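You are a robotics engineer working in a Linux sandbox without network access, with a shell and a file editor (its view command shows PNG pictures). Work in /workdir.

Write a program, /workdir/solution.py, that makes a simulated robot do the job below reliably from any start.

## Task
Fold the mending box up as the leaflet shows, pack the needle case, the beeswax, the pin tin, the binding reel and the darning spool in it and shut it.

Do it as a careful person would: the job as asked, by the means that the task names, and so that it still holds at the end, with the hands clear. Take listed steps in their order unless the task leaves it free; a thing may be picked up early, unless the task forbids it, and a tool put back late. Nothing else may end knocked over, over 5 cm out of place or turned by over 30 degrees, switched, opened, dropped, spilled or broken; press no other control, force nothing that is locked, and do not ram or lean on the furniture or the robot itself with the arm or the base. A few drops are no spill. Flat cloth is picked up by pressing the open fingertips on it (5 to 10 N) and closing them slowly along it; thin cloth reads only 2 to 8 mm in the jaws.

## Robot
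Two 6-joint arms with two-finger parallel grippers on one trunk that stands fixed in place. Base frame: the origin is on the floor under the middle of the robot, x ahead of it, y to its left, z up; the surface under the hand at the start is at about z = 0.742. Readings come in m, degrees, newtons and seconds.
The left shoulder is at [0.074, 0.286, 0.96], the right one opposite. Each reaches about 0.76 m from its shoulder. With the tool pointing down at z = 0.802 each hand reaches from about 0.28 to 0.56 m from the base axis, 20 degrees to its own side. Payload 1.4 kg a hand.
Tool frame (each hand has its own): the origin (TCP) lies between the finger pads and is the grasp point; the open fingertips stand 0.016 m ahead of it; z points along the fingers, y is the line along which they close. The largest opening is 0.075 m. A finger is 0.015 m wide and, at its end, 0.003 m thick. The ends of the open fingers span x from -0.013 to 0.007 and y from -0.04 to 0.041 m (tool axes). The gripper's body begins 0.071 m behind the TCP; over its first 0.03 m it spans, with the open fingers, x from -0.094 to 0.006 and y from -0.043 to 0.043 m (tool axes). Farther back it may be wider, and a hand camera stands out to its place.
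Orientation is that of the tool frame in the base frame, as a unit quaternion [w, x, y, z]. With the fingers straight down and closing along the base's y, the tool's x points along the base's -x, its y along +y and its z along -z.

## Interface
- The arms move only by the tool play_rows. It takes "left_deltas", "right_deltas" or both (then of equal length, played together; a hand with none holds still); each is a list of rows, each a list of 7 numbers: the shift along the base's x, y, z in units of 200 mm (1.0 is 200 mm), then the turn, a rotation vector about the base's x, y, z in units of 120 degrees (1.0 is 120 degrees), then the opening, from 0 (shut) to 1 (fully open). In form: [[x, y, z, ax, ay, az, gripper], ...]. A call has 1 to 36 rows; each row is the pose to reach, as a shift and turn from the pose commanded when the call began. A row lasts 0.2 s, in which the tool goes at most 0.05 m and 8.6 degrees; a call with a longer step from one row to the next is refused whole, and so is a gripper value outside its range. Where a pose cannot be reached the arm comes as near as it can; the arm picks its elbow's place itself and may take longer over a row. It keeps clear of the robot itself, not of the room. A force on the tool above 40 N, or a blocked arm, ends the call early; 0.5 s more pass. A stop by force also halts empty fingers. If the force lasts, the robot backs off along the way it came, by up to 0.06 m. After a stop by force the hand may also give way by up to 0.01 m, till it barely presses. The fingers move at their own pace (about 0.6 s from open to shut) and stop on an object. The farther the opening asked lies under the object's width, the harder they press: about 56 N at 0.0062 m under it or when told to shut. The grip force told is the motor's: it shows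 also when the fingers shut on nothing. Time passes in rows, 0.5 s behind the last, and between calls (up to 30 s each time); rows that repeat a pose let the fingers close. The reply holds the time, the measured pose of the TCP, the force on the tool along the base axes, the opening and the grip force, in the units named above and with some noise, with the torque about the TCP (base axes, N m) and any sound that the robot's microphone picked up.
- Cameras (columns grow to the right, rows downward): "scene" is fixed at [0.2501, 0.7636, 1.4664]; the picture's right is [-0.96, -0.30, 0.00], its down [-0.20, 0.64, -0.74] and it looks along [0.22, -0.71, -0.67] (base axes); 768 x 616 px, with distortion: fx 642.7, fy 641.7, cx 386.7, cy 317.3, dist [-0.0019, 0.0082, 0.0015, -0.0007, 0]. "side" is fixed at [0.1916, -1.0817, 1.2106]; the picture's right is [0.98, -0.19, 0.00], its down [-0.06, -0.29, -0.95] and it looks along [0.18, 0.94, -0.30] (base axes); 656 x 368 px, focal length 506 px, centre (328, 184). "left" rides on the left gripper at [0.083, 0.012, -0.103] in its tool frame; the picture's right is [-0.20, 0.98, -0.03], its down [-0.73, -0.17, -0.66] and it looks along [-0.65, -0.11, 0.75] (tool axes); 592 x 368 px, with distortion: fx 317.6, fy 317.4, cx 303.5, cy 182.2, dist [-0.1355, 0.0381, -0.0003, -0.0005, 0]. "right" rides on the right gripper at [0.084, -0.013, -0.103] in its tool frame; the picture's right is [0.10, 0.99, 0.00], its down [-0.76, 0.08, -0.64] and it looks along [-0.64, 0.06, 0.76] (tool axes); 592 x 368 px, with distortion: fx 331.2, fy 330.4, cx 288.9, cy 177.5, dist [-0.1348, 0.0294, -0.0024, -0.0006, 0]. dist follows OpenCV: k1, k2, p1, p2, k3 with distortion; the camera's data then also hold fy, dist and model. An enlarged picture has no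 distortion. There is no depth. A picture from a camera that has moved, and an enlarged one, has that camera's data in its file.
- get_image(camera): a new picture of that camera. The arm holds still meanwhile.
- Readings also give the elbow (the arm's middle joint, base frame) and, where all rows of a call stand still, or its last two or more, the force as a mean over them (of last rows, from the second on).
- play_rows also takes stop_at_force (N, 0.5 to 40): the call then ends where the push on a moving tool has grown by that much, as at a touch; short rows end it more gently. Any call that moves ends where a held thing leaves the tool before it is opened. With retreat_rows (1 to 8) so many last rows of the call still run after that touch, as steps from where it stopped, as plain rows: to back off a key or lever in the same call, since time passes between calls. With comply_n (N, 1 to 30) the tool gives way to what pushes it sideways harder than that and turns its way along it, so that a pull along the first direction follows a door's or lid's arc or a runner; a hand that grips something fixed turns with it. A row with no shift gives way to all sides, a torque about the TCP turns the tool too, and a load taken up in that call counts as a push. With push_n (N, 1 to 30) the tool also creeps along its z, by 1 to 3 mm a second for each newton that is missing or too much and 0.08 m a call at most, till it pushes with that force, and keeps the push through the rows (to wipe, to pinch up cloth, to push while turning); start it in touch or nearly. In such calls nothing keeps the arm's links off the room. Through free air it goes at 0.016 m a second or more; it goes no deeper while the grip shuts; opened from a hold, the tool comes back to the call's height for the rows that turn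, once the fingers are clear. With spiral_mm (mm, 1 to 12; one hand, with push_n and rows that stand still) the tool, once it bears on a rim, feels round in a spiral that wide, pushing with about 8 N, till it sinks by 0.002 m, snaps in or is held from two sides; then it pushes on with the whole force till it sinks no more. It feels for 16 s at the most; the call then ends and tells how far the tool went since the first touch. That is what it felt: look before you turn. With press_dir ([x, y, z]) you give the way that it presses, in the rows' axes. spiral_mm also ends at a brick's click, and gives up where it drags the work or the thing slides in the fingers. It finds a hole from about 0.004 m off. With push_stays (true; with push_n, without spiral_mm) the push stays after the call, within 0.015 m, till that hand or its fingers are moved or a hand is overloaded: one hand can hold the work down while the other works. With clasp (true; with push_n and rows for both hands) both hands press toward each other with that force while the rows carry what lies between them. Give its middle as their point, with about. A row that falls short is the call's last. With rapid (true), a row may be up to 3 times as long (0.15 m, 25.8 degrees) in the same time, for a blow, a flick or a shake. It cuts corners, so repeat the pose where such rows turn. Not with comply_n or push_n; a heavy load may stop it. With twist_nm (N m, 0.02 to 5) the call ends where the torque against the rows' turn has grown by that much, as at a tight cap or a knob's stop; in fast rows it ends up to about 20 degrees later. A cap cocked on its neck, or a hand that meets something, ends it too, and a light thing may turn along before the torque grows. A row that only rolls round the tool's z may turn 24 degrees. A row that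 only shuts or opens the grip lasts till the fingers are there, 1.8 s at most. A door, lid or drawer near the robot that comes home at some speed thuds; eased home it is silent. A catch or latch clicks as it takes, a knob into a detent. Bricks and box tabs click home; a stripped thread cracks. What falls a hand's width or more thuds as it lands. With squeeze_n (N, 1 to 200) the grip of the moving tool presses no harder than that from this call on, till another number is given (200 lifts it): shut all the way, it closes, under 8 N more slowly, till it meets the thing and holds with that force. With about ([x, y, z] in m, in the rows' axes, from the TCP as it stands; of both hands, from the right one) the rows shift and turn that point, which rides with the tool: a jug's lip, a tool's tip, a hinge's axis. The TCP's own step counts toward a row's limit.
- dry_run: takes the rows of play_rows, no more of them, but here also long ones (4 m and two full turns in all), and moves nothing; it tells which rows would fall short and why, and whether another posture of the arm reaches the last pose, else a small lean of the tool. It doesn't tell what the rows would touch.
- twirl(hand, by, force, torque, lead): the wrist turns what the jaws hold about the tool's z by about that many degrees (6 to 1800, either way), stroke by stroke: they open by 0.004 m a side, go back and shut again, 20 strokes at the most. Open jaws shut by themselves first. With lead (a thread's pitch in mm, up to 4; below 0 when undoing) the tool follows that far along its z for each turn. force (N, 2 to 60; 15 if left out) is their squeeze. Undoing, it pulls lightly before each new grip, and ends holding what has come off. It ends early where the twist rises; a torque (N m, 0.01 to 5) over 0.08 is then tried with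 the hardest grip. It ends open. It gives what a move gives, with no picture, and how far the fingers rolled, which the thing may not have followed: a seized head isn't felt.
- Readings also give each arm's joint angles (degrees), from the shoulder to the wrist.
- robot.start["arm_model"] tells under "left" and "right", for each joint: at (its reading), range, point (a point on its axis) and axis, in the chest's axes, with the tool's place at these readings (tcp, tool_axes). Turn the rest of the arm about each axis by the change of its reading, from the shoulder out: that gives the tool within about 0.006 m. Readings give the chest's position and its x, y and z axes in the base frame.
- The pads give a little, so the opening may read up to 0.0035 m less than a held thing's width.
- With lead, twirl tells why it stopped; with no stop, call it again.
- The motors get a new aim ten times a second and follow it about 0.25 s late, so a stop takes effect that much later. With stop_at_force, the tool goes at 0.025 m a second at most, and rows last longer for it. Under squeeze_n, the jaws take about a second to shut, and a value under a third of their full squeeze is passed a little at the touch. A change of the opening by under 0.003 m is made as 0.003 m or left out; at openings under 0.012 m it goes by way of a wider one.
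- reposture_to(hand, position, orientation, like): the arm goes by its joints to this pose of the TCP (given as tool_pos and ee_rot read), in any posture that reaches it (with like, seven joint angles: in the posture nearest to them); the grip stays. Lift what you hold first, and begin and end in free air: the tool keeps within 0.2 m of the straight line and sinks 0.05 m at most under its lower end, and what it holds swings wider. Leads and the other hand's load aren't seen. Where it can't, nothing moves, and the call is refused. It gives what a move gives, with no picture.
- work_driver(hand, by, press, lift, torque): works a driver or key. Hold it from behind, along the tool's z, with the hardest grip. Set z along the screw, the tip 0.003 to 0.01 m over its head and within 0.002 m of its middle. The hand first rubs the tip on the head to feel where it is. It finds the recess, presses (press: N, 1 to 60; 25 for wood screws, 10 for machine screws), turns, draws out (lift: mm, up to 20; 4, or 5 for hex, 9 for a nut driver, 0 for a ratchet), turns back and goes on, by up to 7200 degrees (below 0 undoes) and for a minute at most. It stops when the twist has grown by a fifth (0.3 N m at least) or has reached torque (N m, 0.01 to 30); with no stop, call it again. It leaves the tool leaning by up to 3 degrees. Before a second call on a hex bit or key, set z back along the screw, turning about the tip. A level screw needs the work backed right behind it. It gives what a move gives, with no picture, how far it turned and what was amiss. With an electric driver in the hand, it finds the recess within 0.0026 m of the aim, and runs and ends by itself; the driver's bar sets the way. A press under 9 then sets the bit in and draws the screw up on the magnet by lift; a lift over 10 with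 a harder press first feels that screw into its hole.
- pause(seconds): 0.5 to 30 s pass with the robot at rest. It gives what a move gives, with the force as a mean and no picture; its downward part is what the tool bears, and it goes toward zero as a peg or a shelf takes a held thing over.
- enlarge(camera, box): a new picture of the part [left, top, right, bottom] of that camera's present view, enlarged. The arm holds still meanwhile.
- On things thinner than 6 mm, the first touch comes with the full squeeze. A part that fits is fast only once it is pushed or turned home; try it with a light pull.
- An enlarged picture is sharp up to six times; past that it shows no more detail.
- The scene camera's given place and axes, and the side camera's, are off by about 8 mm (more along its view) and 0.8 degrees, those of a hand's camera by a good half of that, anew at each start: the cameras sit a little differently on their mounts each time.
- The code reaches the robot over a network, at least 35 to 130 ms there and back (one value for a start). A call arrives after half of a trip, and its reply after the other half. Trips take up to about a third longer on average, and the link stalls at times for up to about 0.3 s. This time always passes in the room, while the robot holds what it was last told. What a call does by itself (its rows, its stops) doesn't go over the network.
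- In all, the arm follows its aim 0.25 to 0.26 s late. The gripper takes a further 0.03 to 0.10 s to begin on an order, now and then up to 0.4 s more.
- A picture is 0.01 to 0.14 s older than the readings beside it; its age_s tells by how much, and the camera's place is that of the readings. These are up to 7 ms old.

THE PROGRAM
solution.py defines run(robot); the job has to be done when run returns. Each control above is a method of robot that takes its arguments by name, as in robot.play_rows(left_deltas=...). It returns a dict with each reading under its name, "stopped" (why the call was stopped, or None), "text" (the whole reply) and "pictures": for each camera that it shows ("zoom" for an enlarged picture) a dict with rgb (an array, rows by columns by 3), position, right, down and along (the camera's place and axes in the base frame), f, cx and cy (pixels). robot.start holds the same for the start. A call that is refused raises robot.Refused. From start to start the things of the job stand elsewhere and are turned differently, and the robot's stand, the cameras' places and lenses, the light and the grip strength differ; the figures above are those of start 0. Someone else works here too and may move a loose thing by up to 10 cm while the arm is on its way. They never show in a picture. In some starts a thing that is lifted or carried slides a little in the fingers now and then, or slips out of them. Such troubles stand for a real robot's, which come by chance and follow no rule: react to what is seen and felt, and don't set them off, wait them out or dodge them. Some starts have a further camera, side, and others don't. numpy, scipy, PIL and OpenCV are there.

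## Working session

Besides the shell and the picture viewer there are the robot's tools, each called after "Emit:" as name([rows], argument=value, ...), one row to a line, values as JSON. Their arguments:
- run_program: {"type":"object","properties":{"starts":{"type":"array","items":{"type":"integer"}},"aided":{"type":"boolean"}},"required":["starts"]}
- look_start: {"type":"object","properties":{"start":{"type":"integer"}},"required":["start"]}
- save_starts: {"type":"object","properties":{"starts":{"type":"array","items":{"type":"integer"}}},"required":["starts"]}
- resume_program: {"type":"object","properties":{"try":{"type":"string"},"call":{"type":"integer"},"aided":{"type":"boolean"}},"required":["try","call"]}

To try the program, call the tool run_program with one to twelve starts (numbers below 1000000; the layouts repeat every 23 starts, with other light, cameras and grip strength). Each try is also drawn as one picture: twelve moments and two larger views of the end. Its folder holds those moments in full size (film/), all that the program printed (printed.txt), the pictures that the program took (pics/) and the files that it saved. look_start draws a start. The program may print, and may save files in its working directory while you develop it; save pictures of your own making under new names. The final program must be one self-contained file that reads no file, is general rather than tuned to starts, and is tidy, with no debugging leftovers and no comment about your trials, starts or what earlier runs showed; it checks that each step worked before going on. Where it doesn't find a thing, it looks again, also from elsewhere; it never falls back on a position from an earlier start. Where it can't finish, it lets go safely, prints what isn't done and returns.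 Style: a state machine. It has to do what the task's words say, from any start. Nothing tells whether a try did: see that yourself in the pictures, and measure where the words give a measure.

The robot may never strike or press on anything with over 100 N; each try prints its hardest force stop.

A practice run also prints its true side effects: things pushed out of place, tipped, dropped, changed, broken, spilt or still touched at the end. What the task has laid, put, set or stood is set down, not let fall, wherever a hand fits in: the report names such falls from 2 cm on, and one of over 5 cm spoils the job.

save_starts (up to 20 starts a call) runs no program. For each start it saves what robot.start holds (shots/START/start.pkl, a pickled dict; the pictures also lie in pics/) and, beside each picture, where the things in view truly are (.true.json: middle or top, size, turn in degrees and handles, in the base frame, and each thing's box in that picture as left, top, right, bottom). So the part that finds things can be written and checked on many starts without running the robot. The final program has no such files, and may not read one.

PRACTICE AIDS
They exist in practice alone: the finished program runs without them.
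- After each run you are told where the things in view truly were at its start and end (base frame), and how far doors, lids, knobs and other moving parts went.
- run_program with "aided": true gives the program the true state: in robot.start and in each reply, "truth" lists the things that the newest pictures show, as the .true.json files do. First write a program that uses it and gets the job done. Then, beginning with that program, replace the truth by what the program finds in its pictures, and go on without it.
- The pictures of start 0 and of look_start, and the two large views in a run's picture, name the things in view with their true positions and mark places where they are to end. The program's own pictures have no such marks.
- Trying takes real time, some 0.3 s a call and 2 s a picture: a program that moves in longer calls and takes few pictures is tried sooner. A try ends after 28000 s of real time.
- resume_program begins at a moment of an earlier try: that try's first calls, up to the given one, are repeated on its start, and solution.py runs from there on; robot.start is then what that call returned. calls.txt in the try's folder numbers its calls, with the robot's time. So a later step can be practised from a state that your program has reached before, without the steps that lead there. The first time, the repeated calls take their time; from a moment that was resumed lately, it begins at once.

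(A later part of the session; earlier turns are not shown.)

Emit:
run_program(starts=[397,398,399,400,401,402,403,404,405,410])

```text
start 397: the program ran to its end; ended at 1512 s after 874 calls; force stops 0; side effects: none; picture: runs/101_start397/film.png
truly, at the start (base frame, m): mending box middle [0.344, 0.243, 0.74], turned -102.0 degrees; needle case middle [0.4, -0.188, 0.756], turned -132.0 degrees; mending box inside top [0.346, 0.243, 0.742], turned -102.0 degrees; beeswax middle [0.408, -0.084, 0.757], turned 165.0 degrees; pin tin middle [0.487, -0.129, 0.758], turned 168.0 degrees; binding reel middle [0.539, -0.154, 0.758], turned -106.0 degrees; darning spool middle [0.471, -0.178, 0.763], turned -79.0 degrees; mending box right side middle [0.32, 0.133, 0.74], turned to 0.0 degrees (shut 90.0, open 0.0); mending box right front ear middle [0.222, 0.154, 0.74], turned to -0.0 degrees (shut 90.0, open 0.0); mending box right back ear middle [0.416, 0.112, 0.74], turned to 0.0 degrees (shut 90.0, open 0.0); mending box front wall middle [0.248, 0.264, 0.74], turned to -0.0 degrees (shut 90.0, open 0.0); mending box wall top middle [0.224, 0.27, 0.74], turned to -0.0 degrees (shut 90.0, open 0.0); mending box back wall middle [0.44, 0.223, 0.74], turned to -0.0 degrees (shut 90.0, open 0.0); mending box inner wall middle [0.2, 0.275, 0.74], turned to 0.0 degrees (shut 90.0, open 0.0); mending box left side middle [0.368, 0.354, 0.74], turned to 0.0 degrees (shut 90.0, open 0.0); mending box right lid wing middle [0.512, 0.101, 0.74], turned to 0.0 degrees (shut 90.0, open 0.0)
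truly, at the end (base frame, m): mending box middle [0.373, 0.195, 0.74], turned -140.0 degrees; mending box inside top [0.374, 0.194, 0.742], turned -140.0 degrees; binding reel middle [0.318, 0.185, 0.752], turned -50.0 degrees; mending box wall top middle [0.326, 0.251, 0.784], turned to 81.2 degrees (shut 90.0, open 0.0); mending box front wall middle [0.324, 0.254, 0.762], turned to 89.4 degrees (shut 90.0, open 0.0); mending box inner wall middle [0.328, 0.248, 0.763], turned to 97.8 degrees (shut 90.0, open 0.0); mending box left front ear middle [0.375, 0.293, 0.762], turned to 89.5 degrees (shut 90.0, open 0.0); mending box lid flap middle [0.331, 0.245, 0.762], turned to 85.3 degrees (shut 90.0, open 0.0); mending box right front ear middle [0.276, 0.209, 0.762], turned to 89.5 degrees (shut 90.0, open 0.0); mending box lid middle [0.378, 0.19, 0.781], turned to 94.3 degrees (shut 90.0, open 0.0); mending box left side middle [0.443, 0.254, 0.762], turned to 89.4 degrees (shut 90.0, open 0.0); mending box left lid wing middle [0.443, 0.248, 0.765], turned to 88.5 degrees (shut 90.0, open 0.0); mending box right side middle [0.303, 0.136, 0.762], turned to 89.4 degrees (shut 90.0, open 0.0); mending box right lid wing middle [0.31, 0.135, 0.765], turned to 88.3 degrees (shut 90.0, open 0.0); mending box left back ear middle [0.472, 0.183, 0.762], turned to 89.6 degrees (shut 90.0, open 0.0); mending box back wall middle [0.424, 0.136, 0.762], turned to 87.2 degrees (shut 90.0, open 0.0)
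truly, parts that move: mending box right side turns from 90 (shut) to 0 (open) degrees: 0 at the start, 0 to 145 on the way, 89.4 at the end; mending box right front ear turns from 90 (shut) to 0 (open) degrees: -0 at the start, -20.4 to 154 on the way, 89.5 at the end; mending box right back ear turns from 90 (shut) to 0 (open) degrees: 0 at the start, -17.2 to 146.9 on the way, 89.5 at the end; mending box front wall turns from 90 (shut) to 0 (open) degrees: -0 at the start, -0.1 to 91 on the way, 89.4 at the end; mending box wall top turns from 90 (shut) to 0 (open) degrees: -0 at the start, -0 to 98.4 on the way, 81.2 at the end; mending box back wall turns from 90 (shut) to 0 (open) degrees: -0 at the start, -1.2 to 90.6 on the way, 87.2 at the end; mending box inner wall turns from 90 (shut) to 0 (open) degrees: 0 at the start, 0 to 109.3 on the way, 97.8 at the end; mending box left side turns from 90 (shut) to 0 (open) degrees: 0 at the start, -0.3 to 142.7 on the way, 89.4 at the end
The box is folded, packed and shut.

start 398: the program ran to its end; ended at 1608 s after 944 calls; force stops 0; side effects: none; picture: runs/101_start398/film.png
truly, at the start (base frame, m): mending box middle [0.267, 0.282, 0.731], turned -81.0 degrees; needle case middle [0.397, -0.044, 0.748], turned -69.0 degrees; mending box inside top [0.268, 0.282, 0.733], turned -81.0 degrees; beeswax middle [0.364, 0.012, 0.749], turned 110.0 degrees; pin tin middle [0.454, 0.056, 0.749], turned -2.0 degrees; binding reel middle [0.54, 0.004, 0.749], turned -17.0 degrees; darning spool middle [0.476, -0.018, 0.755], turned -37.0 degrees; mending box back wall middle [0.364, 0.297, 0.731], turned to 0.0 degrees (shut 90.0, open 0.0); mending box right back ear middle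 [0.381, 0.186, 0.731], turned to 0.0 degrees (shut 90.0, open 0.0); mending box right side middle [0.284, 0.17, 0.731], turned to 0.0 degrees (shut 90.0, open 0.0); mending box lid middle [0.456, 0.312, 0.731], turned to 0.0 degrees (shut 90.0, open 0.0); mending box right lid wing middle [0.474, 0.21, 0.731], turned to 0.0 degrees (shut 90.0, open 0.0); mending box left back ear middle [0.346, 0.409, 0.731], turned to 0.0 degrees (shut 90.0, open 0.0); mending box left side middle [0.249, 0.394, 0.731], turned to -0.0 degrees (shut 90.0, open 0.0); mending box front wall middle [0.17, 0.267, 0.731], turned to -0.0 degrees (shut 90.0, open 0.0); mending box right front ear middle [0.185, 0.155, 0.731], turned to -0.0 degrees (shut 90.0, open 0.0)
truly, at the end (base frame, m): mending box middle [0.4, 0.257, 0.731], turned -141.0 degrees; needle case middle [0.385, 0.202, 0.741], turned 9.0 degrees; mending box inside top [0.401, 0.256, 0.733], turned -141.0 degrees; beeswax middle [0.454, 0.258, 0.743], turned -111.0 degrees; pin tin middle [0.348, 0.248, 0.743], turned 68.0 degrees; binding reel middle [0.398, 0.25, 0.742], turned 7.0 degrees; darning spool middle [0.42, 0.306, 0.749], turned -74.0 degrees; mending box wall top middle [0.354, 0.314, 0.775], turned to 80.4 degrees (shut 90.0, open 0.0); mending box front wall middle [0.352, 0.317, 0.753], turned to 89.4 degrees (shut 90.0, open 0.0); mending box inner wall middle [0.357, 0.311, 0.755], turned to 98.5 degrees (shut 90.0, open 0.0); mending box lid flap middle [0.359, 0.308, 0.754], turned to 85.3 degrees (shut 90.0, open 0.0); mending box left front ear middle [0.405, 0.355, 0.753], turned to 89.5 degrees (shut 90.0, open 0.0); mending box lid middle [0.405, 0.251, 0.773], turned to 94.3 degrees (shut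 90.0, open 0.0); mending box right side middle [0.328, 0.2, 0.753], turned to 89.4 degrees (shut 90.0, open 0.0); mending box right lid wing middle [0.335, 0.199, 0.756], turned to 88.4 degrees (shut 90.0, open 0.0); mending box left lid wing middle [0.471, 0.308, 0.756], turned to 88.4 degrees (shut 90.0, open 0.0)
truly, parts that move: mending box back wall turns from 90 (shut) to 0 (open) degrees: 0 at the start, -1.3 to 90.6 on the way, 87.2 at the end; mending box right back ear turns from 90 (shut) to 0 (open) degrees: 0 at the start, -15.5 to 149.1 on the way, 89.5 at the end; mending box right side turns from 90 (shut) to 0 (open) degrees: 0 at the start, 0 to 144.6 on the way, 89.4 at the end; mending box lid turns from 90 (shut) to 0 (open) degrees: 0 at the start, -1.6 to 94.3 on the way, 94.3 at the end; mending box right lid wing turns from 90 (shut) to 0 (open) degrees: 0 at the start, 0 to 148.8 on the way, 88.4 at the end; mending box left back ear turns from 90 (shut) to 0 (open) degrees: 0 at the start, -18.6 to 150.3 on the way, 89.5 at the end; mending box left side turns from 90 (shut) to 0 (open) degrees: -0 at the start, -0.4 to 145.5 on the way, 89.4 at the end; mending box front wall turns from 90 (shut) to 0 (open) degrees: -0 at the start, -0.4 to 90.8 on the way, 89.4 at the end
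The box is folded, packed and shut.

start 399: the program ran to its end; ended at 1657 s after 963 calls; force stops 0; side effects: none; picture: runs/101_start399/film.png
truly, at the start (base frame, m): mending box middle [0.408, 0.129, 0.736], turned -64.0 degrees; needle case middle [0.535, -0.249, 0.753], turned -27.0 degrees; mending box inside top [0.409, 0.13, 0.737], turned -64.0 degrees; beeswax middle [0.44, -0.25, 0.754], turned -24.0 degrees; pin tin middle [0.453, -0.158, 0.754], turned -81.0 degrees; binding reel middle [0.528, -0.1, 0.753], turned -142.0 degrees; darning spool middle [0.55, -0.164, 0.759], turned -143.0 degrees; mending box front wall middle [0.319, 0.086, 0.736], turned to -0.0 degrees (shut 90.0, open 0.0); mending box wall top middle [0.297, 0.075, 0.736], turned to -0.0 degrees (shut 90.0, open 0.0); mending box inner wall middle [0.275, 0.065, 0.736], turned to -0.0 degrees (shut 90.0, open 0.0); mending box left front ear middle [0.268, 0.187, 0.736], turned to -0.0 degrees (shut 90.0, open 0.0); mending box right front ear middle [0.367, -0.016, 0.736], turned to -0.0 degrees (shut 90.0, open 0.0); mending box left side middle [0.358, 0.231, 0.736], turned to 0.0 degrees (shut 90.0, open 0.0); mending box right side middle [0.457, 0.027, 0.736], turned to 0.0 degrees (shut 90.0, open 0.0); mending box back wall middle [0.496, 0.172, 0.736], turned to -0.0 degrees (shut 90.0, open 0.0); mending box left back ear middle [0.446, 0.273, 0.736], turned to 0.0 degrees (shut 90.0, open 0.0)
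truly, at the end (base frame, m): mending box middle [0.393, 0.153, 0.736], turned -141.0 degrees; needle case middle [0.384, 0.1, 0.747], turned -22.0 degrees; mending box inside top [0.394, 0.152, 0.737], turned -141.0 degrees; beeswax middle [0.415, 0.204, 0.748], turned 39.0 degrees; pin tin middle [0.446, 0.156, 0.748], turned 3.0 degrees; binding reel middle [0.395, 0.15, 0.747], turned -103.0 degrees; darning spool middle [0.341, 0.147, 0.753], turned 163.0 degrees; mending box wall top middle [0.346, 0.21, 0.779], turned to 84.0 degrees (shut 90.0, open 0.0); mending box front wall middle [0.344, 0.213, 0.757], turned to 89.3 degrees (shut 90.0, open 0.0); mending box left front ear middle [0.397, 0.251, 0.757], turned to 89.5 degrees (shut 90.0, open 0.0); mending box inner wall middle [0.349, 0.207, 0.758], turned to 95.0 degrees (shut 90.0, open 0.0); mending box lid flap middle [0.352, 0.204, 0.757], turned to 85.0 degrees (shut 90.0, open 0.0); mending box right front ear middle [0.296, 0.17, 0.757], turned to 89.5 degrees (shut 90.0, open 0.0); mending box lid middle [0.397, 0.148, 0.776], turned to 94.6 degrees (shut 90.0, open 0.0); mending box left side middle [0.464, 0.211, 0.757], turned to 89.4 degrees (shut 90.0, open 0.0); mending box left lid wing middle [0.464, 0.204, 0.76], turned to 88.3 degrees (shut 90.0, open 0.0)
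truly, parts that move: mending box front wall turns from 90 (shut) to 0 (open) degrees: -0 at the start, -0.4 to 90.9 on the way, 89.3 at the end; mending box wall top turns from 90 (shut) to 0 (open) degrees: -0 at the start, -0 to 98 on the way, 84 at the end; mending box inner wall turns from 90 (shut) to 0 (open) degrees: -0 at the start, -0 to 109.1 on the way, 95 at the end; mending box left front ear turns from 90 (shut) to 0 (open) degrees: -0 at the start, -20.1 to 154.9 on the way, 89.5 at the end; mending box right front ear turns from 90 (shut) to 0 (open) degrees: -0 at the start, -12.6 to 148.4 on the way, 89.5 at the end; mending box left side turns from 90 (shut) to 0 (open) degrees: 0 at the start, 0 to 144.9 on the way, 89.4 at the end; mending box right side turns from 90 (shut) to 0 (open) degrees: 0 at the start, 0 to 143 on the way, 89.4 at the end; mending box back wall turns from 90 (shut) to 0 (open) degrees: -0 at the start, -9.4 to 90.7 on the way, 87.2 at the end
The box is folded, packed and shut.

start 400: the program ran to its end; ended at 421 s after 161 calls; force stops 0; side effects: none; picture: runs/101_start400/film.png
truly, at the start (base frame, m): mending box middle [0.411, 0.292, 0.735], turned 23.0 degrees; needle case middle [0.473, -0.258, 0.752], turned -101.0 degrees; mending box inside top [0.41, 0.294, 0.736], turned 23.0 degrees; beeswax middle [0.405, -0.215, 0.752], turned 174.0 degrees; pin tin middle [0.515, -0.092, 0.752], turned 23.0 degrees; binding reel middle [0.43, -0.17, 0.752], turned -26.0 degrees; darning spool middle [0.522, -0.192, 0.756], turned -88.0 degrees; mending box left front ear middle [0.346, 0.155, 0.735], turned to -0.0 degrees (shut 90.0, open 0.0); mending box left side middle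 [0.307, 0.247, 0.735], turned to 0.0 degrees (shut 90.0, open 0.0); mending box inner wall middle [0.469, 0.156, 0.735], turned to 0.0 degrees (shut 90.0, open 0.0); mending box wall top middle [0.459, 0.179, 0.735], turned to -0.0 degrees (shut 90.0, open 0.0); mending box front wall middle [0.449, 0.202, 0.735], turned to -0.0 degrees (shut 90.0, open 0.0); mending box left back ear middle [0.268, 0.337, 0.735], turned to 0.0 degrees (shut 90.0, open 0.0); mending box right front ear middle [0.554, 0.244, 0.735], turned to -0.0 degrees (shut 90.0, open 0.0); mending box back wall middle [0.372, 0.382, 0.735], turned to -0.0 degrees (shut 90.0, open 0.0); mending box right side middle [0.515, 0.337, 0.735], turned to 0.0 degrees (shut 90.0, open 0.0)
truly, at the end (base frame, m): mending box middle [0.411, 0.292, 0.735], turned 23.0 degrees; needle case middle [0.473, -0.258, 0.752], turned -101.0 degrees; mending box inside top [0.41, 0.294, 0.736], turned 23.0 degrees; beeswax middle [0.405, -0.215, 0.752], turned 174.0 degrees; pin tin middle [0.515, -0.092, 0.752], turned 23.0 degrees; binding reel middle [0.43, -0.17, 0.752], turned -26.0 degrees; darning spool middle [0.522, -0.192, 0.756], turned -88.0 degrees; mending box left side middle [0.307, 0.247, 0.735], turned to 0.0 degrees (shut 90.0, open 0.0); mending box left back ear middle [0.268, 0.337, 0.735], turned to 0.0 degrees (shut 90.0, open 0.0); mending box left front ear middle [0.346, 0.155, 0.735], turned to -0.0 degrees (shut 90.0, open 0.0); mending box left lid wing middle [0.239, 0.43, 0.735], turned to 0.0 degrees (shut 90.0, open 0.0); mending box back wall middle [0.372, 0.382, 0.735], turned to -0.0 degrees (shut 90.0, open 0.0); mending box front wall middle [0.449, 0.202, 0.735], turned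 to -0.0 degrees (shut 90.0, open 0.0); mending box wall top middle [0.459, 0.179, 0.735], turned to -0.0 degrees (shut 90.0, open 0.0); mending box inner wall middle [0.469, 0.156, 0.735], turned to 0.0 degrees (shut 90.0, open 0.0); mending box lid middle [0.335, 0.468, 0.735], turned to 0.0 degrees (shut 90.0, open 0.0)
truly, parts that move: mending box left front ear turns from 90 (shut) to 0 (open) degrees: -0 at the start, -0 to -0 on the way, -0 at the end; mending box left side turns from 90 (shut) to 0 (open) degrees: 0 at the start, 0 to 0 on the way, 0 at the end; mending box inner wall turns from 90 (shut) to 0 (open) degrees: 0 at the start, 0 to 0 on the way, 0 at the end; mending box wall top turns from 90 (shut) to 0 (open) degrees: -0 at the start, -0 to -0 on the way, -0 at the end; mending box front wall turns from 90 (shut) to 0 (open) degrees: -0 at the start, -0 to -0 on the way, -0 at the end; mending box left back ear turns from 90 (shut) to 0 (open) degrees: 0 at the start, 0 to 0 on the way, 0 at the end; mending box right front ear turns from 90 (shut) to 0 (open) degrees: -0 at the start, -0 to -0 on the way, -0 at the end; mending box back wall turns from 90 (shut) to 0 (open) degrees: -0 at the start, -0 to -0 on the way, -0 at the end
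Not done: raise the side walls, fold in the ears, raise the front wall, square the side walls, lock the front wall, press the tabs home, raise the back wall, fold the wings and the flap, pack the items, shut the lid.
Trouble in trying to find the box: no free way for the right arm.
Trouble in trying to raise the side walls: there is no room for the hands.

start 401: the program ran to its end; ended at 1673 s after 926 calls; force stops 0; side effects: none; picture: runs/101_start401/film.png
truly, at the start (base frame, m): mending box middle [0.317, 0.232, 0.734], turned -84.0 degrees; needle case middle [0.552, -0.022, 0.751], turned -51.0 degrees; mending box inside top [0.319, 0.232, 0.736], turned -84.0 degrees; beeswax middle [0.541, -0.077, 0.752], turned -2.0 degrees; pin tin middle [0.478, -0.106, 0.752], turned -105.0 degrees; binding reel middle [0.379, -0.046, 0.751], turned -17.0 degrees; darning spool middle [0.479, 0.012, 0.757], turned -45.0 degrees; mending box right side middle [0.33, 0.12, 0.734], turned to 0.0 degrees (shut 90.0, open 0.0); mending box back wall middle [0.415, 0.243, 0.734], turned to -0.0 degrees (shut 90.0, open 0.0); mending box right back ear middle [0.426, 0.131, 0.734], turned to 0.0 degrees (shut 90.0, open 0.0); mending box front wall middle [0.219, 0.221, 0.734], turned to -0.0 degrees (shut 90.0, open 0.0); mending box right front ear middle [0.23, 0.109, 0.734], turned to -0.0 degrees (shut 90.0, open 0.0); mending box wall top middle [0.195, 0.218, 0.734], turned to -0.0 degrees (shut 90.0, open 0.0); mending box left side middle [0.304, 0.345, 0.734], turned to 0.0 degrees (shut 90.0, open 0.0); mending box lid middle [0.507, 0.253, 0.734], turned to 0.0 degrees (shut 90.0, open 0.0); mending box left back ear middle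 [0.402, 0.355, 0.734], turned to 0.0 degrees (shut 90.0, open 0.0)
truly, at the end (base frame, m): mending box middle [0.388, 0.196, 0.734], turned -143.0 degrees; needle case middle [0.396, 0.197, 0.745], turned 36.0 degrees; mending box inside top [0.389, 0.195, 0.736], turned -143.0 degrees; beeswax middle [0.444, 0.197, 0.746], turned -84.0 degrees; pin tin middle [0.337, 0.191, 0.745], turned 171.0 degrees; binding reel middle [0.408, 0.243, 0.745], turned -158.0 degrees; darning spool middle [0.368, 0.144, 0.751], turned -53.0 degrees; mending box wall top middle [0.344, 0.255, 0.778], turned to 80.6 degrees (shut 90.0, open 0.0); mending box front wall middle [0.342, 0.257, 0.756], turned to 89.4 degrees (shut 90.0, open 0.0); mending box inner wall middle [0.347, 0.252, 0.757], turned to 98.4 degrees (shut 90.0, open 0.0); mending box right front ear middle [0.293, 0.216, 0.756], turned to 89.5 degrees (shut 90.0, open 0.0); mending box lid flap middle [0.349, 0.248, 0.753], turned to 84.9 degrees (shut 90.0, open 0.0); mending box left front ear middle [0.396, 0.293, 0.756], turned to 89.5 degrees (shut 90.0, open 0.0); mending box lid middle [0.392, 0.191, 0.774], turned to 94.8 degrees (shut 90.0, open 0.0); mending box right side middle [0.315, 0.141, 0.756], turned to 89.6 degrees (shut 90.0, open 0.0); mending box right lid wing middle [0.321, 0.14, 0.757], turned to 87.8 degrees (shut 90.0, open 0.0)
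truly, parts that move: mending box right side turns from 90 (shut) to 0 (open) degrees: 0 at the start, 0 to 144.3 on the way, 89.6 at the end; mending box back wall turns from 90 (shut) to 0 (open) degrees: -0 at the start, -1.1 to 90.6 on the way, 87.9 at the end; mending box right back ear turns from 90 (shut) to 0 (open) degrees: 0 at the start, -15.9 to 151.7 on the way, 90.5 at the end; mending box front wall turns from 90 (shut) to 0 (open) degrees: -0 at the start, -0.6 to 90.8 on the way, 89.4 at the end; mending box right front ear turns from 90 (shut) to 0 (open) degrees: -0 at the start, -7.3 to 150.8 on the way, 89.5 at the end; mending box wall top turns from 90 (shut) to 0 (open) degrees: -0 at the start, -0 to 97.9 on the way, 80.6 at the end; mending box left side turns from 90 (shut) to 0 (open) degrees: 0 at the start, 0 to 144.8 on the way, 89.6 at the end; mending box lid turns from 90 (shut) to 0 (open) degrees: 0 at the start, -1.9 to 94.8 on the way, 94.8 at the end
The box is folded, packed and shut.

start 402: the program ran to its end; ended at 1607 s after 928 calls; force stops 0; side effects: none; picture: runs/101_start402/film.png
truly, at the start (base frame, m): mending box middle [0.456, 0.195, 0.739], turned 23.0 degrees; needle case middle [0.401, -0.169, 0.756], turned -127.0 degrees; mending box inside top [0.456, 0.197, 0.741], turned 23.0 degrees; beeswax middle [0.445, -0.09, 0.756], turned -89.0 degrees; pin tin middle [0.504, -0.153, 0.757], turned 37.0 degrees; binding reel middle [0.549, -0.236, 0.756], turned -59.0 degrees; darning spool middle [0.473, -0.213, 0.762], turned 128.0 degrees; mending box left side middle [0.352, 0.151, 0.739], turned to 0.0 degrees (shut 90.0, open 0.0); mending box left front ear middle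 [0.391, 0.059, 0.739], turned to -0.0 degrees (shut 90.0, open 0.0); mending box left back ear middle [0.314, 0.241, 0.739], turned to 0.0 degrees (shut 90.0, open 0.0); mending box front wall middle [0.495, 0.105, 0.739], turned to -0.0 degrees (shut 90.0, open 0.0); mending box wall top middle [0.504, 0.082, 0.739], turned to -0.0 degrees (shut 90.0, open 0.0); mending box inner wall middle [0.514, 0.059, 0.739], turned to 0.0 degrees (shut 90.0, open 0.0); mending box back wall middle [0.418, 0.286, 0.739], turned to -0.0 degrees (shut 90.0, open 0.0); notions board middle [0.468, -0.171, 0.742], turned -122.0 degrees; mending box left lid wing middle [0.286, 0.334, 0.739], turned to 0.0 degrees (shut 90.0, open 0.0)
truly, at the end (base frame, m): mending box middle [0.403, 0.268, 0.739], turned -141.0 degrees; needle case middle [0.388, 0.205, 0.75], turned -171.0 degrees; mending box inside top [0.405, 0.266, 0.741], turned -141.0 degrees; beeswax middle [0.422, 0.317, 0.751], turned 39.0 degrees; pin tin middle [0.454, 0.273, 0.752], turned 77.0 degrees; binding reel middle [0.404, 0.265, 0.751], turned -124.0 degrees; darning spool middle [0.358, 0.263, 0.757], turned 32.0 degrees; mending box right lid wing middle [0.338, 0.209, 0.764], turned to 88.3 degrees (shut 90.0, open 0.0); mending box right front ear middle [0.307, 0.285, 0.761], turned to 89.5 degrees (shut 90.0, open 0.0); mending box right side middle [0.332, 0.21, 0.761], turned to 89.4 degrees (shut 90.0, open 0.0); mending box wall top middle [0.358, 0.325, 0.783], turned to 83.8 degrees (shut 90.0, open 0.0); mending box lid middle [0.408, 0.262, 0.78], turned to 94.4 degrees (shut 90.0, open 0.0); mending box inner wall middle [0.36, 0.322, 0.762], turned to 95.2 degrees (shut 90.0, open 0.0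); mending box lid flap middle [0.363, 0.319, 0.761], turned to 85.2 degrees (shut 90.0, open 0.0); mending box front wall middle [0.356, 0.328, 0.761], turned to 89.3 degrees (shut 90.0, open 0.0); mending box right back ear middle [0.397, 0.168, 0.761], turned to 89.5 degrees (shut 90.0, open 0.0)
truly, parts that move: mending box left side turns from 90 (shut) to 0 (open) degrees: 0 at the start, -0.8 to 143.1 on the way, 89.4 at the end; mending box left front ear turns from 90 (shut) to 0 (open) degrees: -0 at the start, -0.9 to 150.3 on the way, 89.5 at the end; mending box left back ear turns from 90 (shut) to 0 (open) degrees: 0 at the start, -13.1 to 150 on the way, 89.5 at the end; mending box front wall turns from 90 (shut) to 0 (open) degrees: -0 at the start, -0.3 to 90.9 on the way, 89.3 at the end; mending box wall top turns from 90 (shut) to 0 (open) degrees: -0 at the start, -0 to 98.1 on the way, 83.8 at the end; mending box inner wall turns from 90 (shut) to 0 (open) degrees: 0 at the start, 0 to 109.5 on the way, 95.2 at the end; mending box back wall turns from 90 (shut) to 0 (open) degrees: -0 at the start, -1.1 to 90.6 on the way, 87.2 at the end; mending box left lid wing turns from 90 (shut) to 0 (open) degrees: 0 at the start, 0 to 147.7 on the way, 87.8 at the end
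The box is folded, packed and shut.

start 403: the program ran to its end; ended at 1606 s after 863 calls; force stops 0; side effects: none; picture: runs/101_start403/film.png
truly, at the start (base frame, m): mending box middle [0.426, 0.171, 0.733], turned 3.0 degrees; needle case middle [0.516, -0.272, 0.751], turned -38.0 degrees; mending box inside top [0.426, 0.172, 0.735], turned 3.0 degrees; beeswax middle [0.582, -0.306, 0.751], turned -44.0 degrees; pin tin middle [0.568, -0.16, 0.752], turned -144.0 degrees; binding reel middle [0.49, -0.198, 0.751], turned -115.0 degrees; darning spool middle [0.578, -0.217, 0.757], turned -13.0 degrees; mending box left front ear middle [0.318, 0.065, 0.733], turned to -0.0 degrees (shut 90.0, open 0.0); mending box left side middle [0.313, 0.166, 0.733], turned to 0.0 degrees (shut 90.0, open 0.0); mending box wall top middle [0.432, 0.048, 0.733], turned to -0.0 degrees (shut 90.0, open 0.0); mending box inner wall middle [0.433, 0.023, 0.733], turned to 0.0 degrees (shut 90.0, open 0.0); mending box front wall middle [0.43, 0.073, 0.733], turned to -0.0 degrees (shut 90.0, open 0.0); mending box left back ear middle [0.309, 0.263, 0.733], turned to 0.0 degrees (shut 90.0, open 0.0); mending box right front ear middle [0.543, 0.076, 0.733], turned to -0.0 degrees (shut 90.0, open 0.0); mending box back wall middle [0.422, 0.269, 0.733], turned to -0.0 degrees (shut 90.0, open 0.0); mending box right side middle [0.539, 0.176, 0.733], turned to 0.0 degrees (shut 90.0, open 0.0)
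truly, at the end (base frame, m): mending box middle [0.35, 0.088, 0.733], turned -14.0 degrees; needle case middle [0.401, 0.107, 0.745], turned 106.0 degrees; mending box inside top [0.35, 0.089, 0.735], turned -14.0 degrees; beeswax middle [0.3, 0.072, 0.745], turned 166.0 degrees; pin tin middle [0.35, 0.09, 0.745], turned -39.0 degrees; binding reel middle [0.317, 0.127, 0.744], turned 126.0 degrees; darning spool middle [0.389, 0.051, 0.751], turned -118.0 degrees; mending box left back ear middle [0.303, 0.175, 0.755], turned to 89.5 degrees (shut 90.0, open 0.0); mending box back wall middle [0.369, 0.163, 0.755], turned to 87.2 degrees (shut 90.0, open 0.0); mending box left lid wing middle [0.266, 0.114, 0.758], turned to 88.4 degrees (shut 90.0, open 0.0); mending box left side middle [0.261, 0.11, 0.755], turned to 89.5 degrees (shut 90.0, open 0.0); mending box lid middle [0.351, 0.094, 0.774], turned to 94.7 degrees (shut 90.0, open 0.0)
truly, parts that move: mending box left front ear turns from 90 (shut) to 0 (open) degrees: -0 at the start, -17.8 to 150.3 on the way, 89.5 at the end; mending box left side turns from 90 (shut) to 0 (open) degrees: 0 at the start, -0.1 to 144 on the way, 89.5 at the end; mending box wall top turns from 90 (shut) to 0 (open) degrees: -0 at the start, -0 to 98.5 on the way, 82.5 at the end; mending box inner wall turns from 90 (shut) to 0 (open) degrees: 0 at the start, 0 to 108.8 on the way, 96.5 at the end; mending box front wall turns from 90 (shut) to 0 (open) degrees: -0 at the start, -0.2 to 90.8 on the way, 89.4 at the end; mending box left back ear turns from 90 (shut) to 0 (open) degrees: 0 at the start, -14.9 to 150.1 on the way, 89.5 at the end; mending box right front ear turns from 90 (shut) to 0 (open) degrees: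 -0 at the start, -7.6 to 156.7 on the way, 89.5 at the end; mending box back wall turns from 90 (shut) to 0 (open) degrees: -0 at the start, -1.1 to 90.6 on the way, 87.2 at the end
The box is folded, packed and shut.

start 404: the program ran to its end; ended at 1683 s after 859 calls; force stops 0; side effects: none; picture: runs/101_start404/film.png
truly, at the start (base frame, m): mending box middle [0.473, 0.153, 0.747], turned 33.0 degrees; needle case middle [0.399, -0.18, 0.763], turned 40.0 degrees; mending box inside top [0.472, 0.155, 0.748], turned 33.0 degrees; beeswax middle [0.412, -0.118, 0.764], turned -24.0 degrees; pin tin middle [0.474, -0.137, 0.764], turned -2.0 degrees; binding reel middle [0.525, -0.177, 0.764], turned -115.0 degrees; darning spool middle [0.453, -0.211, 0.768], turned -62.0 degrees; mending box left side middle [0.379, 0.091, 0.747], turned to 0.0 degrees (shut 90.0, open 0.0); mending box left back ear middle [0.325, 0.173, 0.747], turned to 0.0 degrees (shut 90.0, open 0.0); notions board middle [0.459, -0.164, 0.75], turned -94.0 degrees; mending box left front ear middle [0.434, 0.007, 0.747], turned to -0.0 degrees (shut 90.0, open 0.0); mending box left lid wing middle [0.28, 0.258, 0.747], turned to 0.0 degrees (shut 90.0, open 0.0); mending box back wall middle [0.419, 0.235, 0.747], turned to -0.0 degrees (shut 90.0, open 0.0); mending box front wall middle [0.527, 0.071, 0.747], turned to -0.0 degrees (shut 90.0, open 0.0); mending box wall top middle [0.541, 0.05, 0.747], turned to -0.0 degrees (shut 90.0, open 0.0); mending box inner wall middle [0.554, 0.03, 0.747], turned to 0.0 degrees (shut 90.0, open 0.0)
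truly, at the end (base frame, m): mending box middle [0.418, 0.111, 0.747], turned 41.0 degrees; needle case middle [0.471, 0.119, 0.757], turned 72.0 degrees; mending box inside top [0.417, 0.113, 0.748], turned 41.0 degrees; beeswax middle [0.432, 0.164, 0.758], turned 161.0 degrees; pin tin middle [0.362, 0.103, 0.758], turned 84.0 degrees; binding reel middle [0.417, 0.114, 0.758], turned -72.0 degrees; darning spool middle [0.398, 0.059, 0.762], turned -156.0 degrees; mending box right back ear middle [0.42, 0.211, 0.769], turned to 89.5 degrees (shut 90.0, open 0.0); mending box back wall middle [0.367, 0.169, 0.769], turned to 88.8 degrees (shut 90.0, open 0.0); mending box left back ear middle [0.32, 0.121, 0.769], turned to 92.2 degrees (shut 90.0, open 0.0)
truly, parts that move: mending box left side turns from 90 (shut) to 0 (open) degrees: 0 at the start, -0.5 to 142.3 on the way, 89.4 at the end; mending box left back ear turns from 90 (shut) to 0 (open) degrees: 0 at the start, -10 to 157 on the way, 92.2 at the end; mending box left front ear turns from 90 (shut) to 0 (open) degrees: -0 at the start, -12.9 to 156.2 on the way, 89.5 at the end; mending box left lid wing turns from 90 (shut) to 0 (open) degrees: 0 at the start, 0 to 147.1 on the way, 87.5 at the end; mending box back wall turns from 90 (shut) to 0 (open) degrees: -0 at the start, -1.1 to 90.6 on the way, 88.8 at the end; mending box front wall turns from 90 (shut) to 0 (open) degrees: -0 at the start, -0.1 to 90.9 on the way, 89.4 at the end; mending box wall top turns from 90 (shut) to 0 (open) degrees: -0 at the start, -0 to 98.1 on the way, 83.2 at the end; mending box inner wall turns from 90 (shut) to 0 (open) degrees: 0 at the start, 0 to 110.2 on the way, 95.8 at the end
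The box is folded, packed and shut.

start 405: the program ran to its end; ended at 1706 s after 921 calls; force stops 0; side effects: none; picture: runs/101_start405/film.png
truly, at the start (base frame, m): mending box middle [0.38, 0.154, 0.745], turned -36.0 degrees; needle case middle [0.476, -0.129, 0.76], turned -119.0 degrees; mending box inside top [0.381, 0.156, 0.746], turned -36.0 degrees; beeswax middle [0.421, -0.1, 0.762], turned 120.0 degrees; pin tin middle [0.404, -0.264, 0.763], turned 38.0 degrees; binding reel middle [0.463, -0.225, 0.761], turned 106.0 degrees; darning spool middle [0.368, -0.212, 0.766], turned 19.0 degrees; mending box inner wall middle [0.293, 0.035, 0.745], turned to 0.0 degrees (shut 90.0, open 0.0); mending box wall top middle [0.307, 0.055, 0.745], turned to -0.0 degrees (shut 90.0, open 0.0); mending box front wall middle [0.322, 0.075, 0.745], turned to -0.0 degrees (shut 90.0, open 0.0); notions board middle [0.432, -0.185, 0.748], turned 160.0 degrees; mending box left front ear middle [0.23, 0.14, 0.745], turned to -0.0 degrees (shut 90.0, open 0.0); mending box right front ear middle [0.412, 0.006, 0.745], turned to -0.0 degrees (shut 90.0, open 0.0); mending box left side middle [0.289, 0.221, 0.745], turned to 0.0 degrees (shut 90.0, open 0.0); mending box right side middle [0.472, 0.087, 0.745], turned to 0.0 degrees (shut 90.0, open 0.0); mending box back wall middle [0.439, 0.233, 0.745], turned to -0.0 degrees (shut 90.0, open 0.0)
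truly, at the end (base frame, m): mending box middle [0.383, 0.25, 0.745], turned -141.0 degrees; needle case middle [0.444, 0.251, 0.755], turned -110.0 degrees; mending box inside top [0.384, 0.248, 0.746], turned -141.0 degrees; beeswax middle [0.366, 0.19, 0.756], turned 70.0 degrees; pin tin middle [0.332, 0.243, 0.758], turned 77.0 degrees; binding reel middle [0.383, 0.249, 0.756], turned 161.0 degrees; darning spool middle [0.402, 0.3, 0.761], turned -107.0 degrees; mending box wall top middle [0.336, 0.307, 0.788], turned to 91.0 degrees (shut 90.0, open 0.0); mending box right front ear middle [0.286, 0.265, 0.767], turned to 89.5 degrees (shut 90.0, open 0.0); mending box front wall middle [0.334, 0.309, 0.767], turned to 89.3 degrees (shut 90.0, open 0.0); mending box inner wall middle [0.339, 0.304, 0.767], turned to 88.0 degrees (shut 90.0, open 0.0); mending box lid flap middle [0.341, 0.3, 0.766], turned to 84.9 degrees (shut 90.0, open 0.0); mending box left front ear middle [0.386, 0.347, 0.767], turned to 89.5 degrees (shut 90.0, open 0.0); notions board middle [0.433, -0.187, 0.748], turned 160.0 degrees
truly, parts that move: mending box inner wall turns from 90 (shut) to 0 (open) degrees: 0 at the start, -0.2 to 109.1 on the way, 88 at the end; mending box wall top turns from 90 (shut) to 0 (open) degrees: -0 at the start, -0.5 to 98.4 on the way, 91 at the end; mending box front wall turns from 90 (shut) to 0 (open) degrees: -0 at the start, -0 to 90.9 on the way, 89.3 at the end; mending box left front ear turns from 90 (shut) to 0 (open) degrees: -0 at the start, -18.7 to 155.7 on the way, 89.5 at the end; mending box right front ear turns from 90 (shut) to 0 (open) degrees: -0 at the start, -6.3 to 156.6 on the way, 89.5 at the end; mending box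 left side turns from 90 (shut) to 0 (open) degrees: 0 at the start, 0 to 144.4 on the way, 89.5 at the end; mending box right side turns from 90 (shut) to 0 (open) degrees: 0 at the start, -0.2 to 144.1 on the way, 89.5 at the end; mending box back wall turns from 90 (shut) to 0 (open) degrees: -0 at the start, -1.1 to 90.6 on the way, 87.2 at the end
The box is folded, packed and shut.

start 410: the program ran to its end; ended at 1791 s after 936 calls; force stops 0; side effects: none; picture: runs/101_start410/film.png
truly, at the start (base frame, m): mending box middle [0.388, 0.129, 0.747], turned -101.0 degrees; needle case middle [0.606, -0.18, 0.763], turned -46.0 degrees; mending box inside top [0.39, 0.128, 0.748], turned -101.0 degrees; beeswax middle [0.555, -0.248, 0.763], turned -33.0 degrees; pin tin middle [0.486, -0.229, 0.764], turned 47.0 degrees; binding reel middle [0.425, -0.123, 0.764], turned -127.0 degrees; darning spool middle [0.509, -0.139, 0.768], turned 8.0 degrees; mending box right front ear middle [0.268, 0.037, 0.747], turned to -0.0 degrees (shut 90.0, open 0.0); mending box wall top middle [0.267, 0.152, 0.747], turned to -0.0 degrees (shut 90.0, open 0.0); mending box front wall middle [0.292, 0.147, 0.747], turned to -0.0 degrees (shut 90.0, open 0.0); mending box inner wall middle [0.243, 0.157, 0.747], turned to 0.0 degrees (shut 90.0, open 0.0); mending box right side middle [0.367, 0.018, 0.747], turned to 0.0 degrees (shut 90.0, open 0.0); mending box left front ear middle [0.312, 0.259, 0.747], turned to -0.0 degrees (shut 90.0, open 0.0); mending box right back ear middle [0.463, -0.001, 0.747], turned to 0.0 degrees (shut 90.0, open 0.0); mending box left side middle [0.41, 0.24, 0.747], turned to 0.0 degrees (shut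 90.0, open 0.0); mending box back wall middle [0.485, 0.11, 0.747], turned to -0.0 degrees (shut 90.0, open 0.0)
truly, at the end (base frame, m): mending box middle [0.349, 0.074, 0.747], turned -17.0 degrees; needle case middle [0.347, 0.08, 0.757], turned 164.0 degrees; mending box inside top [0.349, 0.075, 0.748], turned -17.0 degrees; beeswax middle [0.313, 0.119, 0.758], turned 43.0 degrees; pin tin middle [0.402, 0.091, 0.758], turned 18.0 degrees; binding reel middle [0.296, 0.062, 0.759], turned -5.0 degrees; darning spool middle [0.386, 0.035, 0.762], turned -36.0 degrees
truly, parts that move: mending box right front ear turns from 90 (shut) to 0 (open) degrees: -0 at the start, -11.1 to 148.7 on the way, 89.5 at the end; mending box wall top turns from 90 (shut) to 0 (open) degrees: -0 at the start, -0 to 98.3 on the way, 80.2 at the end; mending box front wall turns from 90 (shut) to 0 (open) degrees: -0 at the start, -0 to 91 on the way, 89.4 at the end; mending box inner wall turns from 90 (shut) to 0 (open) degrees: 0 at the start, 0 to 109.9 on the way, 98.7 at the end; mending box right side turns from 90 (shut) to 0 (open) degrees: 0 at the start, 0 to 142.6 on the way, 89.5 at the end; mending box left front ear turns from 90 (shut) to 0 (open) degrees: -0 at the start, -14.9 to 150 on the way, 89.5 at the end; mending box right back ear turns from 90 (shut) to 0 (open) degrees: 0 at the start, -13.9 to 156.1 on the way, 90.3 at the end; mending box left side turns from 90 (shut) to 0 (open) degrees: 0 at the start, 0 to 144 on the way, 89.5 at the end
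The box is folded, packed and shut.
```

```bash
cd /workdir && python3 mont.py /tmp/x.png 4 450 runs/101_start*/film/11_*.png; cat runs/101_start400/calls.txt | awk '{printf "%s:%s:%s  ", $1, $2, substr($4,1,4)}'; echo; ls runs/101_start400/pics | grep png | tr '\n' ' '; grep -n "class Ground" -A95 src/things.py
```

```text
1:1.9:play  2:4.0:play  3:4.2:get_  4:6.5:get_  5:6.7:enla  6:7.0:get_  7:7.2:enla  8:7.4:get_  9:14.8:play  10:14.9:get_  11:18.2:play  12:18.4:get_  13:21.2:play  14:21.3:get_  15:24.2:play  16:24.4:get_  17:27.4:play  18:27.6:get_  19:30.7:play  20:30.8:get_  21:33.8:play  22:33.9:get_  23:37.9:play  24:38.1:get_  25:41.0:play  26:41.1:get_  27:44.5:play  28:44.6:get_  29:47.7:play  30:47.9:get_  31:52.0:play  32:52.1:enla  33:71.5:play  34:77.5:play  35:77.6:get_  36:80.2:play  37:80.4:get_  38:82.4:play  39:82.5:get_  40:85.3:play  41:85.4:get_  42:87.7:play  43:87.9:get_  44:91.7:play  45:91.9:get_  46:94.6:play  47:94.7:get_  48:97.9:play  49:98.0:get_  50:100.1:play  51:100.2:get_  52:103.0:play  53:103.1:get_  54:106.2:play  55:106.3:get_  56:114.1:play  57:120.0:play  58:124.3:play  59:126.4:play  60:126.6:get_  61:128.7:get_  62:128.9:enla  63:129.1:get_  64:129.4:enla  65:129.6:get_  66:137.0:play  67:137.1:get_  68:139.6:play  69:139.7:get_  70:142.3:play  71:142.5:get_  72:145.2:play  73:145.4:get_  74:148.5:play  75:148.6:get_  76:151.9:play  77:152.1:get_  78:154.6:play  79:154.8:get_  80:157.6:play  81:157.7:get_  82:159.9:play  83:160.0:get_  84:162.6:play  85:162.8:get_  86:166.5:play  87:166.7:get_  88:172.0:play  89:172.1:enla  90:182.1:play  91:186.7:play  92:186.8:get_  93:190.1:play  94:190.3:get_  95:192.5:play  96:192.7:get_  97:195.3:play  98:195.4:get_  99:198.1:play  100:198.2:get_  101:202.8:play  102:203.0:get_  103:205.9:play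  104:206.1:get_  105:208.9:play  106:209.1:get_  107:211.3:play  108:211.5:get_  109:214.4:play  110:214.6:get_  111:218.0:play  112:218.1:get_  113:225.6:play  114:225.7:enla  115:229.0:play  116:229.2:get_  117:232.0:play  118:232.1:get_  119:236.8:play  120:241.4:play  121:245.7:play  122:245.8:get_  123:250.2:play  124:254.5:play  125:254.6:enla  126:254.8:get_  127:285.0:enla  128:285.2:enla  129:317.9:play  130:318.0:get_  131:330.8:play  132:331.1:enla  133:331.3:enla  134:339.6:play  135:341.3:play  136:345.7:play  137:345.9:enla  138:346.1:enla  139:354.7:play  140:356.4:play  141:361.0:play  142:361.1:enla  143:361.3:enla  144:372.3:play  145:374.0:play  146:375.1:play  147:375.2:enla  148:375.4:enla  149:386.4:play  150:388.2:play  151:389.3:play  152:389.4:enla  153:389.6:enla  154:401.0:play  155:402.7:play  156:407.1:play  157:407.3:enla  158:407.4:enla  159:418.2:play  160:419.8:play  161:421.0:play  
000_left.png 000_right.png 000_scene.png 000_side.png 003_scene.png 004_scene.png 005_zoom.png 006_side.png 007_zoom.png 008_scene.png 011_left.png 013_left.png 016_left.png 018_left.png 021_left.png 023_left.png 026_left.png 028_left.png 031_left.png 033_left.png 036_left.png 038_zoom.png 043_right.png 045_right.png 047_right.png 050_right.png 053_right.png 055_right.png 058_right.png 060_right.png 063_right.png 065_right.png 068_right.png 075_scene.png 076_scene.png 077_zoom.png 078_side.png 079_zoom.png 080_scene.png 083_left.png 085_left.png 087_left.png 090_left.png 092_left.png 094_left.png 097_left.png 099_left.png 101_left.png 103_left.png 106_left.png 108_zoom.png 112_right.png 114_right.png 117_right.png 119_right.png 121_right.png 124_right.png 126_right.png 128_right.png 130_right.png 133_right.png 135_right.png 137_zoom.png 140_left.png 142_left.png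 147_right.png 151_zoom.png 152_scene.png 153_zoom.png 155_zoom.png 158_right.png 160_zoom.png 161_zoom.png 166_zoom.png 167_zoom.png 172_zoom.png 173_zoom.png 177_zoom.png 178_zoom.png 183_zoom.png 184_zoom.png 189_zoom.png 190_zoom.png 32:class Ground:
33-    """Maps of the distance to the table's edge, to the board and to whatever else stands about."""
34-
35-    def __init__(self, blank=None, shots=()):
36-        self.hull = self.foreign = self.edge = self.taken = self.board = self.tall = np.ones(CELLS.shape[:2])
37-        if shots:
38-            self.map(blank, shots)
39-
40-    def map(self, blank, shots):
41-        """The table is what has the tint that is seen beside the flat blank."""
42-        P = np.dstack([CELLS, np.full(CELLS.shape[:2], blank.T[2, 3])])
43-        off = panel_gaps(blank.stack, np.dstack([P, 0 * P[..., 0]])).min(-1)
44-        views = []
45-        for shot in shots:
46-            steep = (shot.T[2, 3] - P[..., 2]) / np.linalg.norm(shot.T[:3, 3] - P, axis=2)
47-            shown = shot.shows(P.reshape(-1, 3), shot.T).reshape(off.shape) & (steep > 0.25)
48-            L = np.log((sample(shot.colour, shot.project(P)) + 5) / (shot.white + 5))
49-            tint, beside = L @ (1 + 0.6j, -1.2j, -1 + 0.6j), shown & (off > 0.015) & (off < 0.05)
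50-            if beside.sum() > 300:
51-                usual = np.array_split(np.sort(tint[beside]), 5)[3].mean()
52-                tint /= usual
53-                views.append((shown * steep ** 3, (tint.real - np.abs(tint.imag)) * (tint.real < 2.2), abs(usual)))
54-        weights, likeness, depths = map(np.array, zip(*views))
55-        weights[depths < 0.6 * np.median(depths)] = 0
56-        seen, (alike, same) = weights.any(0), [(weights * np.where(likeness > least, 1, -1)).sum(0) > 0 for least in (0.45, 0.62)]
57-        bare = ndimage.binary_propagation(off < 0.012, mask=ndimage.binary_opening(alike | (off < 0.012), iterations=3))
58-        top = cv2.fillConvexPoly(np.zeros(off.shape, np.uint8), cv2.convexHull(cv2.findNonZero(bare.astype(np.uint8))), 1) > 0
59-        self.hull, self.foreign = distances(~top), np.select([off < 0.012, same, seen], [0, -2, 1], 0.1) * top
60-        taken = ndimage.binary_opening(seen & ~bare & ((self.hull > 0.015) | (CELLS[..., 0] > 0.55)) & (CELLS[..., 0] > 0.22), iterations=3)
61-        self.taken = distances(ndimage.binary_propagation(distances(taken) < -0.03, mask=taken))
62-
63-    def mark_board(self, items):
64-        """What the items stand on is the board, which is low and lies on the table."""
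65-        far = cdist(CELLS.reshape(-1, 2), [(9, 9)] + [item.T[:2, 3] for item in items]).min(1).reshape(self.taken.shape)
66-        board = ndimage.binary_propagation(far < 0.035, mask=(self.taken < 0) & (self.hull > 0.015) & (far < 0.2))
67-        ahead = near_edge(np.where(board, -2, self.foreign))
68-        self.edge, self.board = np.minimum(self.hull, ahead), distances(board)
69-        self.tall = distances((self.taken < 0) & ~board & (ahead > 0.015))
70-
71-
72-# A mark is a part known by its colour: its width and its two ends as parts of the size, its hues and its least saturation.
73-Mark = namedtuple('Mark', 'width low high hues saturation')
74-Kind = namedtuple('Kind', 'size round marks proof', defaults=[0])  # proof: the least share of the item that has its last mark's colour
75-LABEL, BLACK = Mark(0.72, 1, 1, None, None), Mark(1, 0, 1, None, None)
76-KINDS = {'needle case': Kind((50, 30, 18), False, [Mark(0.91, 0.05, 0.95, (98, 182), 0.22)]),
77-         'beeswax': Kind((45, 28.5, 20.5), False, [Mark(0.94, 0.05, 0.95, (26, 58), 0.42)]),
78-         'pin tin': Kind((38, 38, 21), True, [Mark(0.98, 0.65, 1, (187, 243), 0.32)]),
79-         'binding reel': Kind((38, 38, 20), True, [LABEL, BLACK], 0.4),
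80-         'darning spool': Kind((30, 30, 30), True, [Mark(0.98, 0, 1, (-26, 46), 0.22), Mark(0.93, 0.1, 0.9, (-26, 16), 0.3)], 0.05)}
81-TIPS = (0, 2, 1, 3)
82-COMPASS = level_axes(np.arange(16) * math.pi / 8)[0][:, :2]
83-
84-
85-class Item:
86-    """A thing to pack: the pose of the middle of its foot, its size in m as it lies, and by how many quarter turns it has tipped over."""
87-
88-    def __init__(self, name, T, scale=1.0, tipped=0):
89-        self.name, self.T, self.scale, self.tipped = name, T, scale, tipped
90-        self.upright = vec(*KINDS[name].size) * MM * scale
91-        self.size, self.round = self.upright[[0, 1 + tipped % 2, 2 - tipped % 2]], KINDS[name].round and tipped % 2 == 0
92-        self.body = T @ pose(rot(vec(tipped * 90 * DEG, 0, 0)), UP * self.size[2] / 2)
93-
94-    def placed(self, T):
95-        return Item(self.name, T, self.scale, self.tipped)
96-
97-    def prism(self, ring, heights):
98-        return apply(self.body, np.vstack([np.c_[ring, np.full(len(ring), z - self.upright[2] / 2)] for z in heights]))
99-
100-    def ring(self):
101-        return COMPASS if KINDS[self.name].round else COMPASS / np.abs(COMPASS).max(1, keepdims=True)
102-
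103-    @cached_property
104-    def balls(self):
105-        P = self.prism(self.ring() * (self.upright[:2] / 2 - 4 * MM), np.linspace(4 * MM, self.upright[2] - 4 * MM, 3))
106-        return np.c_[P, np.full(len(P), 5 * MM)]
107-
108-    def extents(self, shot, mark):
109-        """How far the mark reaches in the picture in each direction of the compass. Of a band only the near side shows."""
110-        ring, (x, y, z) = self.ring(), apply(inv(self.body), shot.T[:3, 3])
111-        if KINDS[self.name].round and mark.low > 0 and (mark.high < 1 or z < 0):
112-            ring = level_axes(math.atan2(y, x) + np.linspace(-1.3, 1.3, 11))[0][:, :2]
113-        U = shot.project(self.prism(ring * self.upright[:2] * mark.width / 2, vec(mark.low, mark.high) * self.upright[2]))
114-        return np.nan_to_num(np.clip(U, 0, (shot.w, shot.h)) @ COMPASS.T).max(0)
115-
116-
117-def coloured(shot, mark, density):
118-    """Masks of what has the mark's colour, by stricter and laxer measures; `density` is in pixels per m."""
119-    hue, saturation, value = cv2.split(cv2.cvtColor((shot.colour / shot.white).astype(np.float32), cv2.COLOR_RGB2HSV))
120-    if mark is LABEL:
121-        around = cv2.morphologyEx(value, cv2.MORPH_OPEN, np.ones((int(0.05 * density),) * 2))
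122-        peak = cv2.dilate(value, np.ones((int(0.008 * density) | 1,) * 2))
123-        return [(2 * value > peak + around) & (peak > 2 * around) & (around < 0.55) & (saturation < 0.25)]
124-    if mark is BLACK:
125-        return [(value < most) & (saturation < 0.4) for most in np.geomspace(0.2, 0.48, 7)]
126-    tinted = ((hue - mark.hues[0]) % 360 < np.ptp(mark.hues)) & (value > 0.08)
127-    return [tinted & (saturation > mark.saturation + more) for more in (0, 0.1, 0.2)]
```

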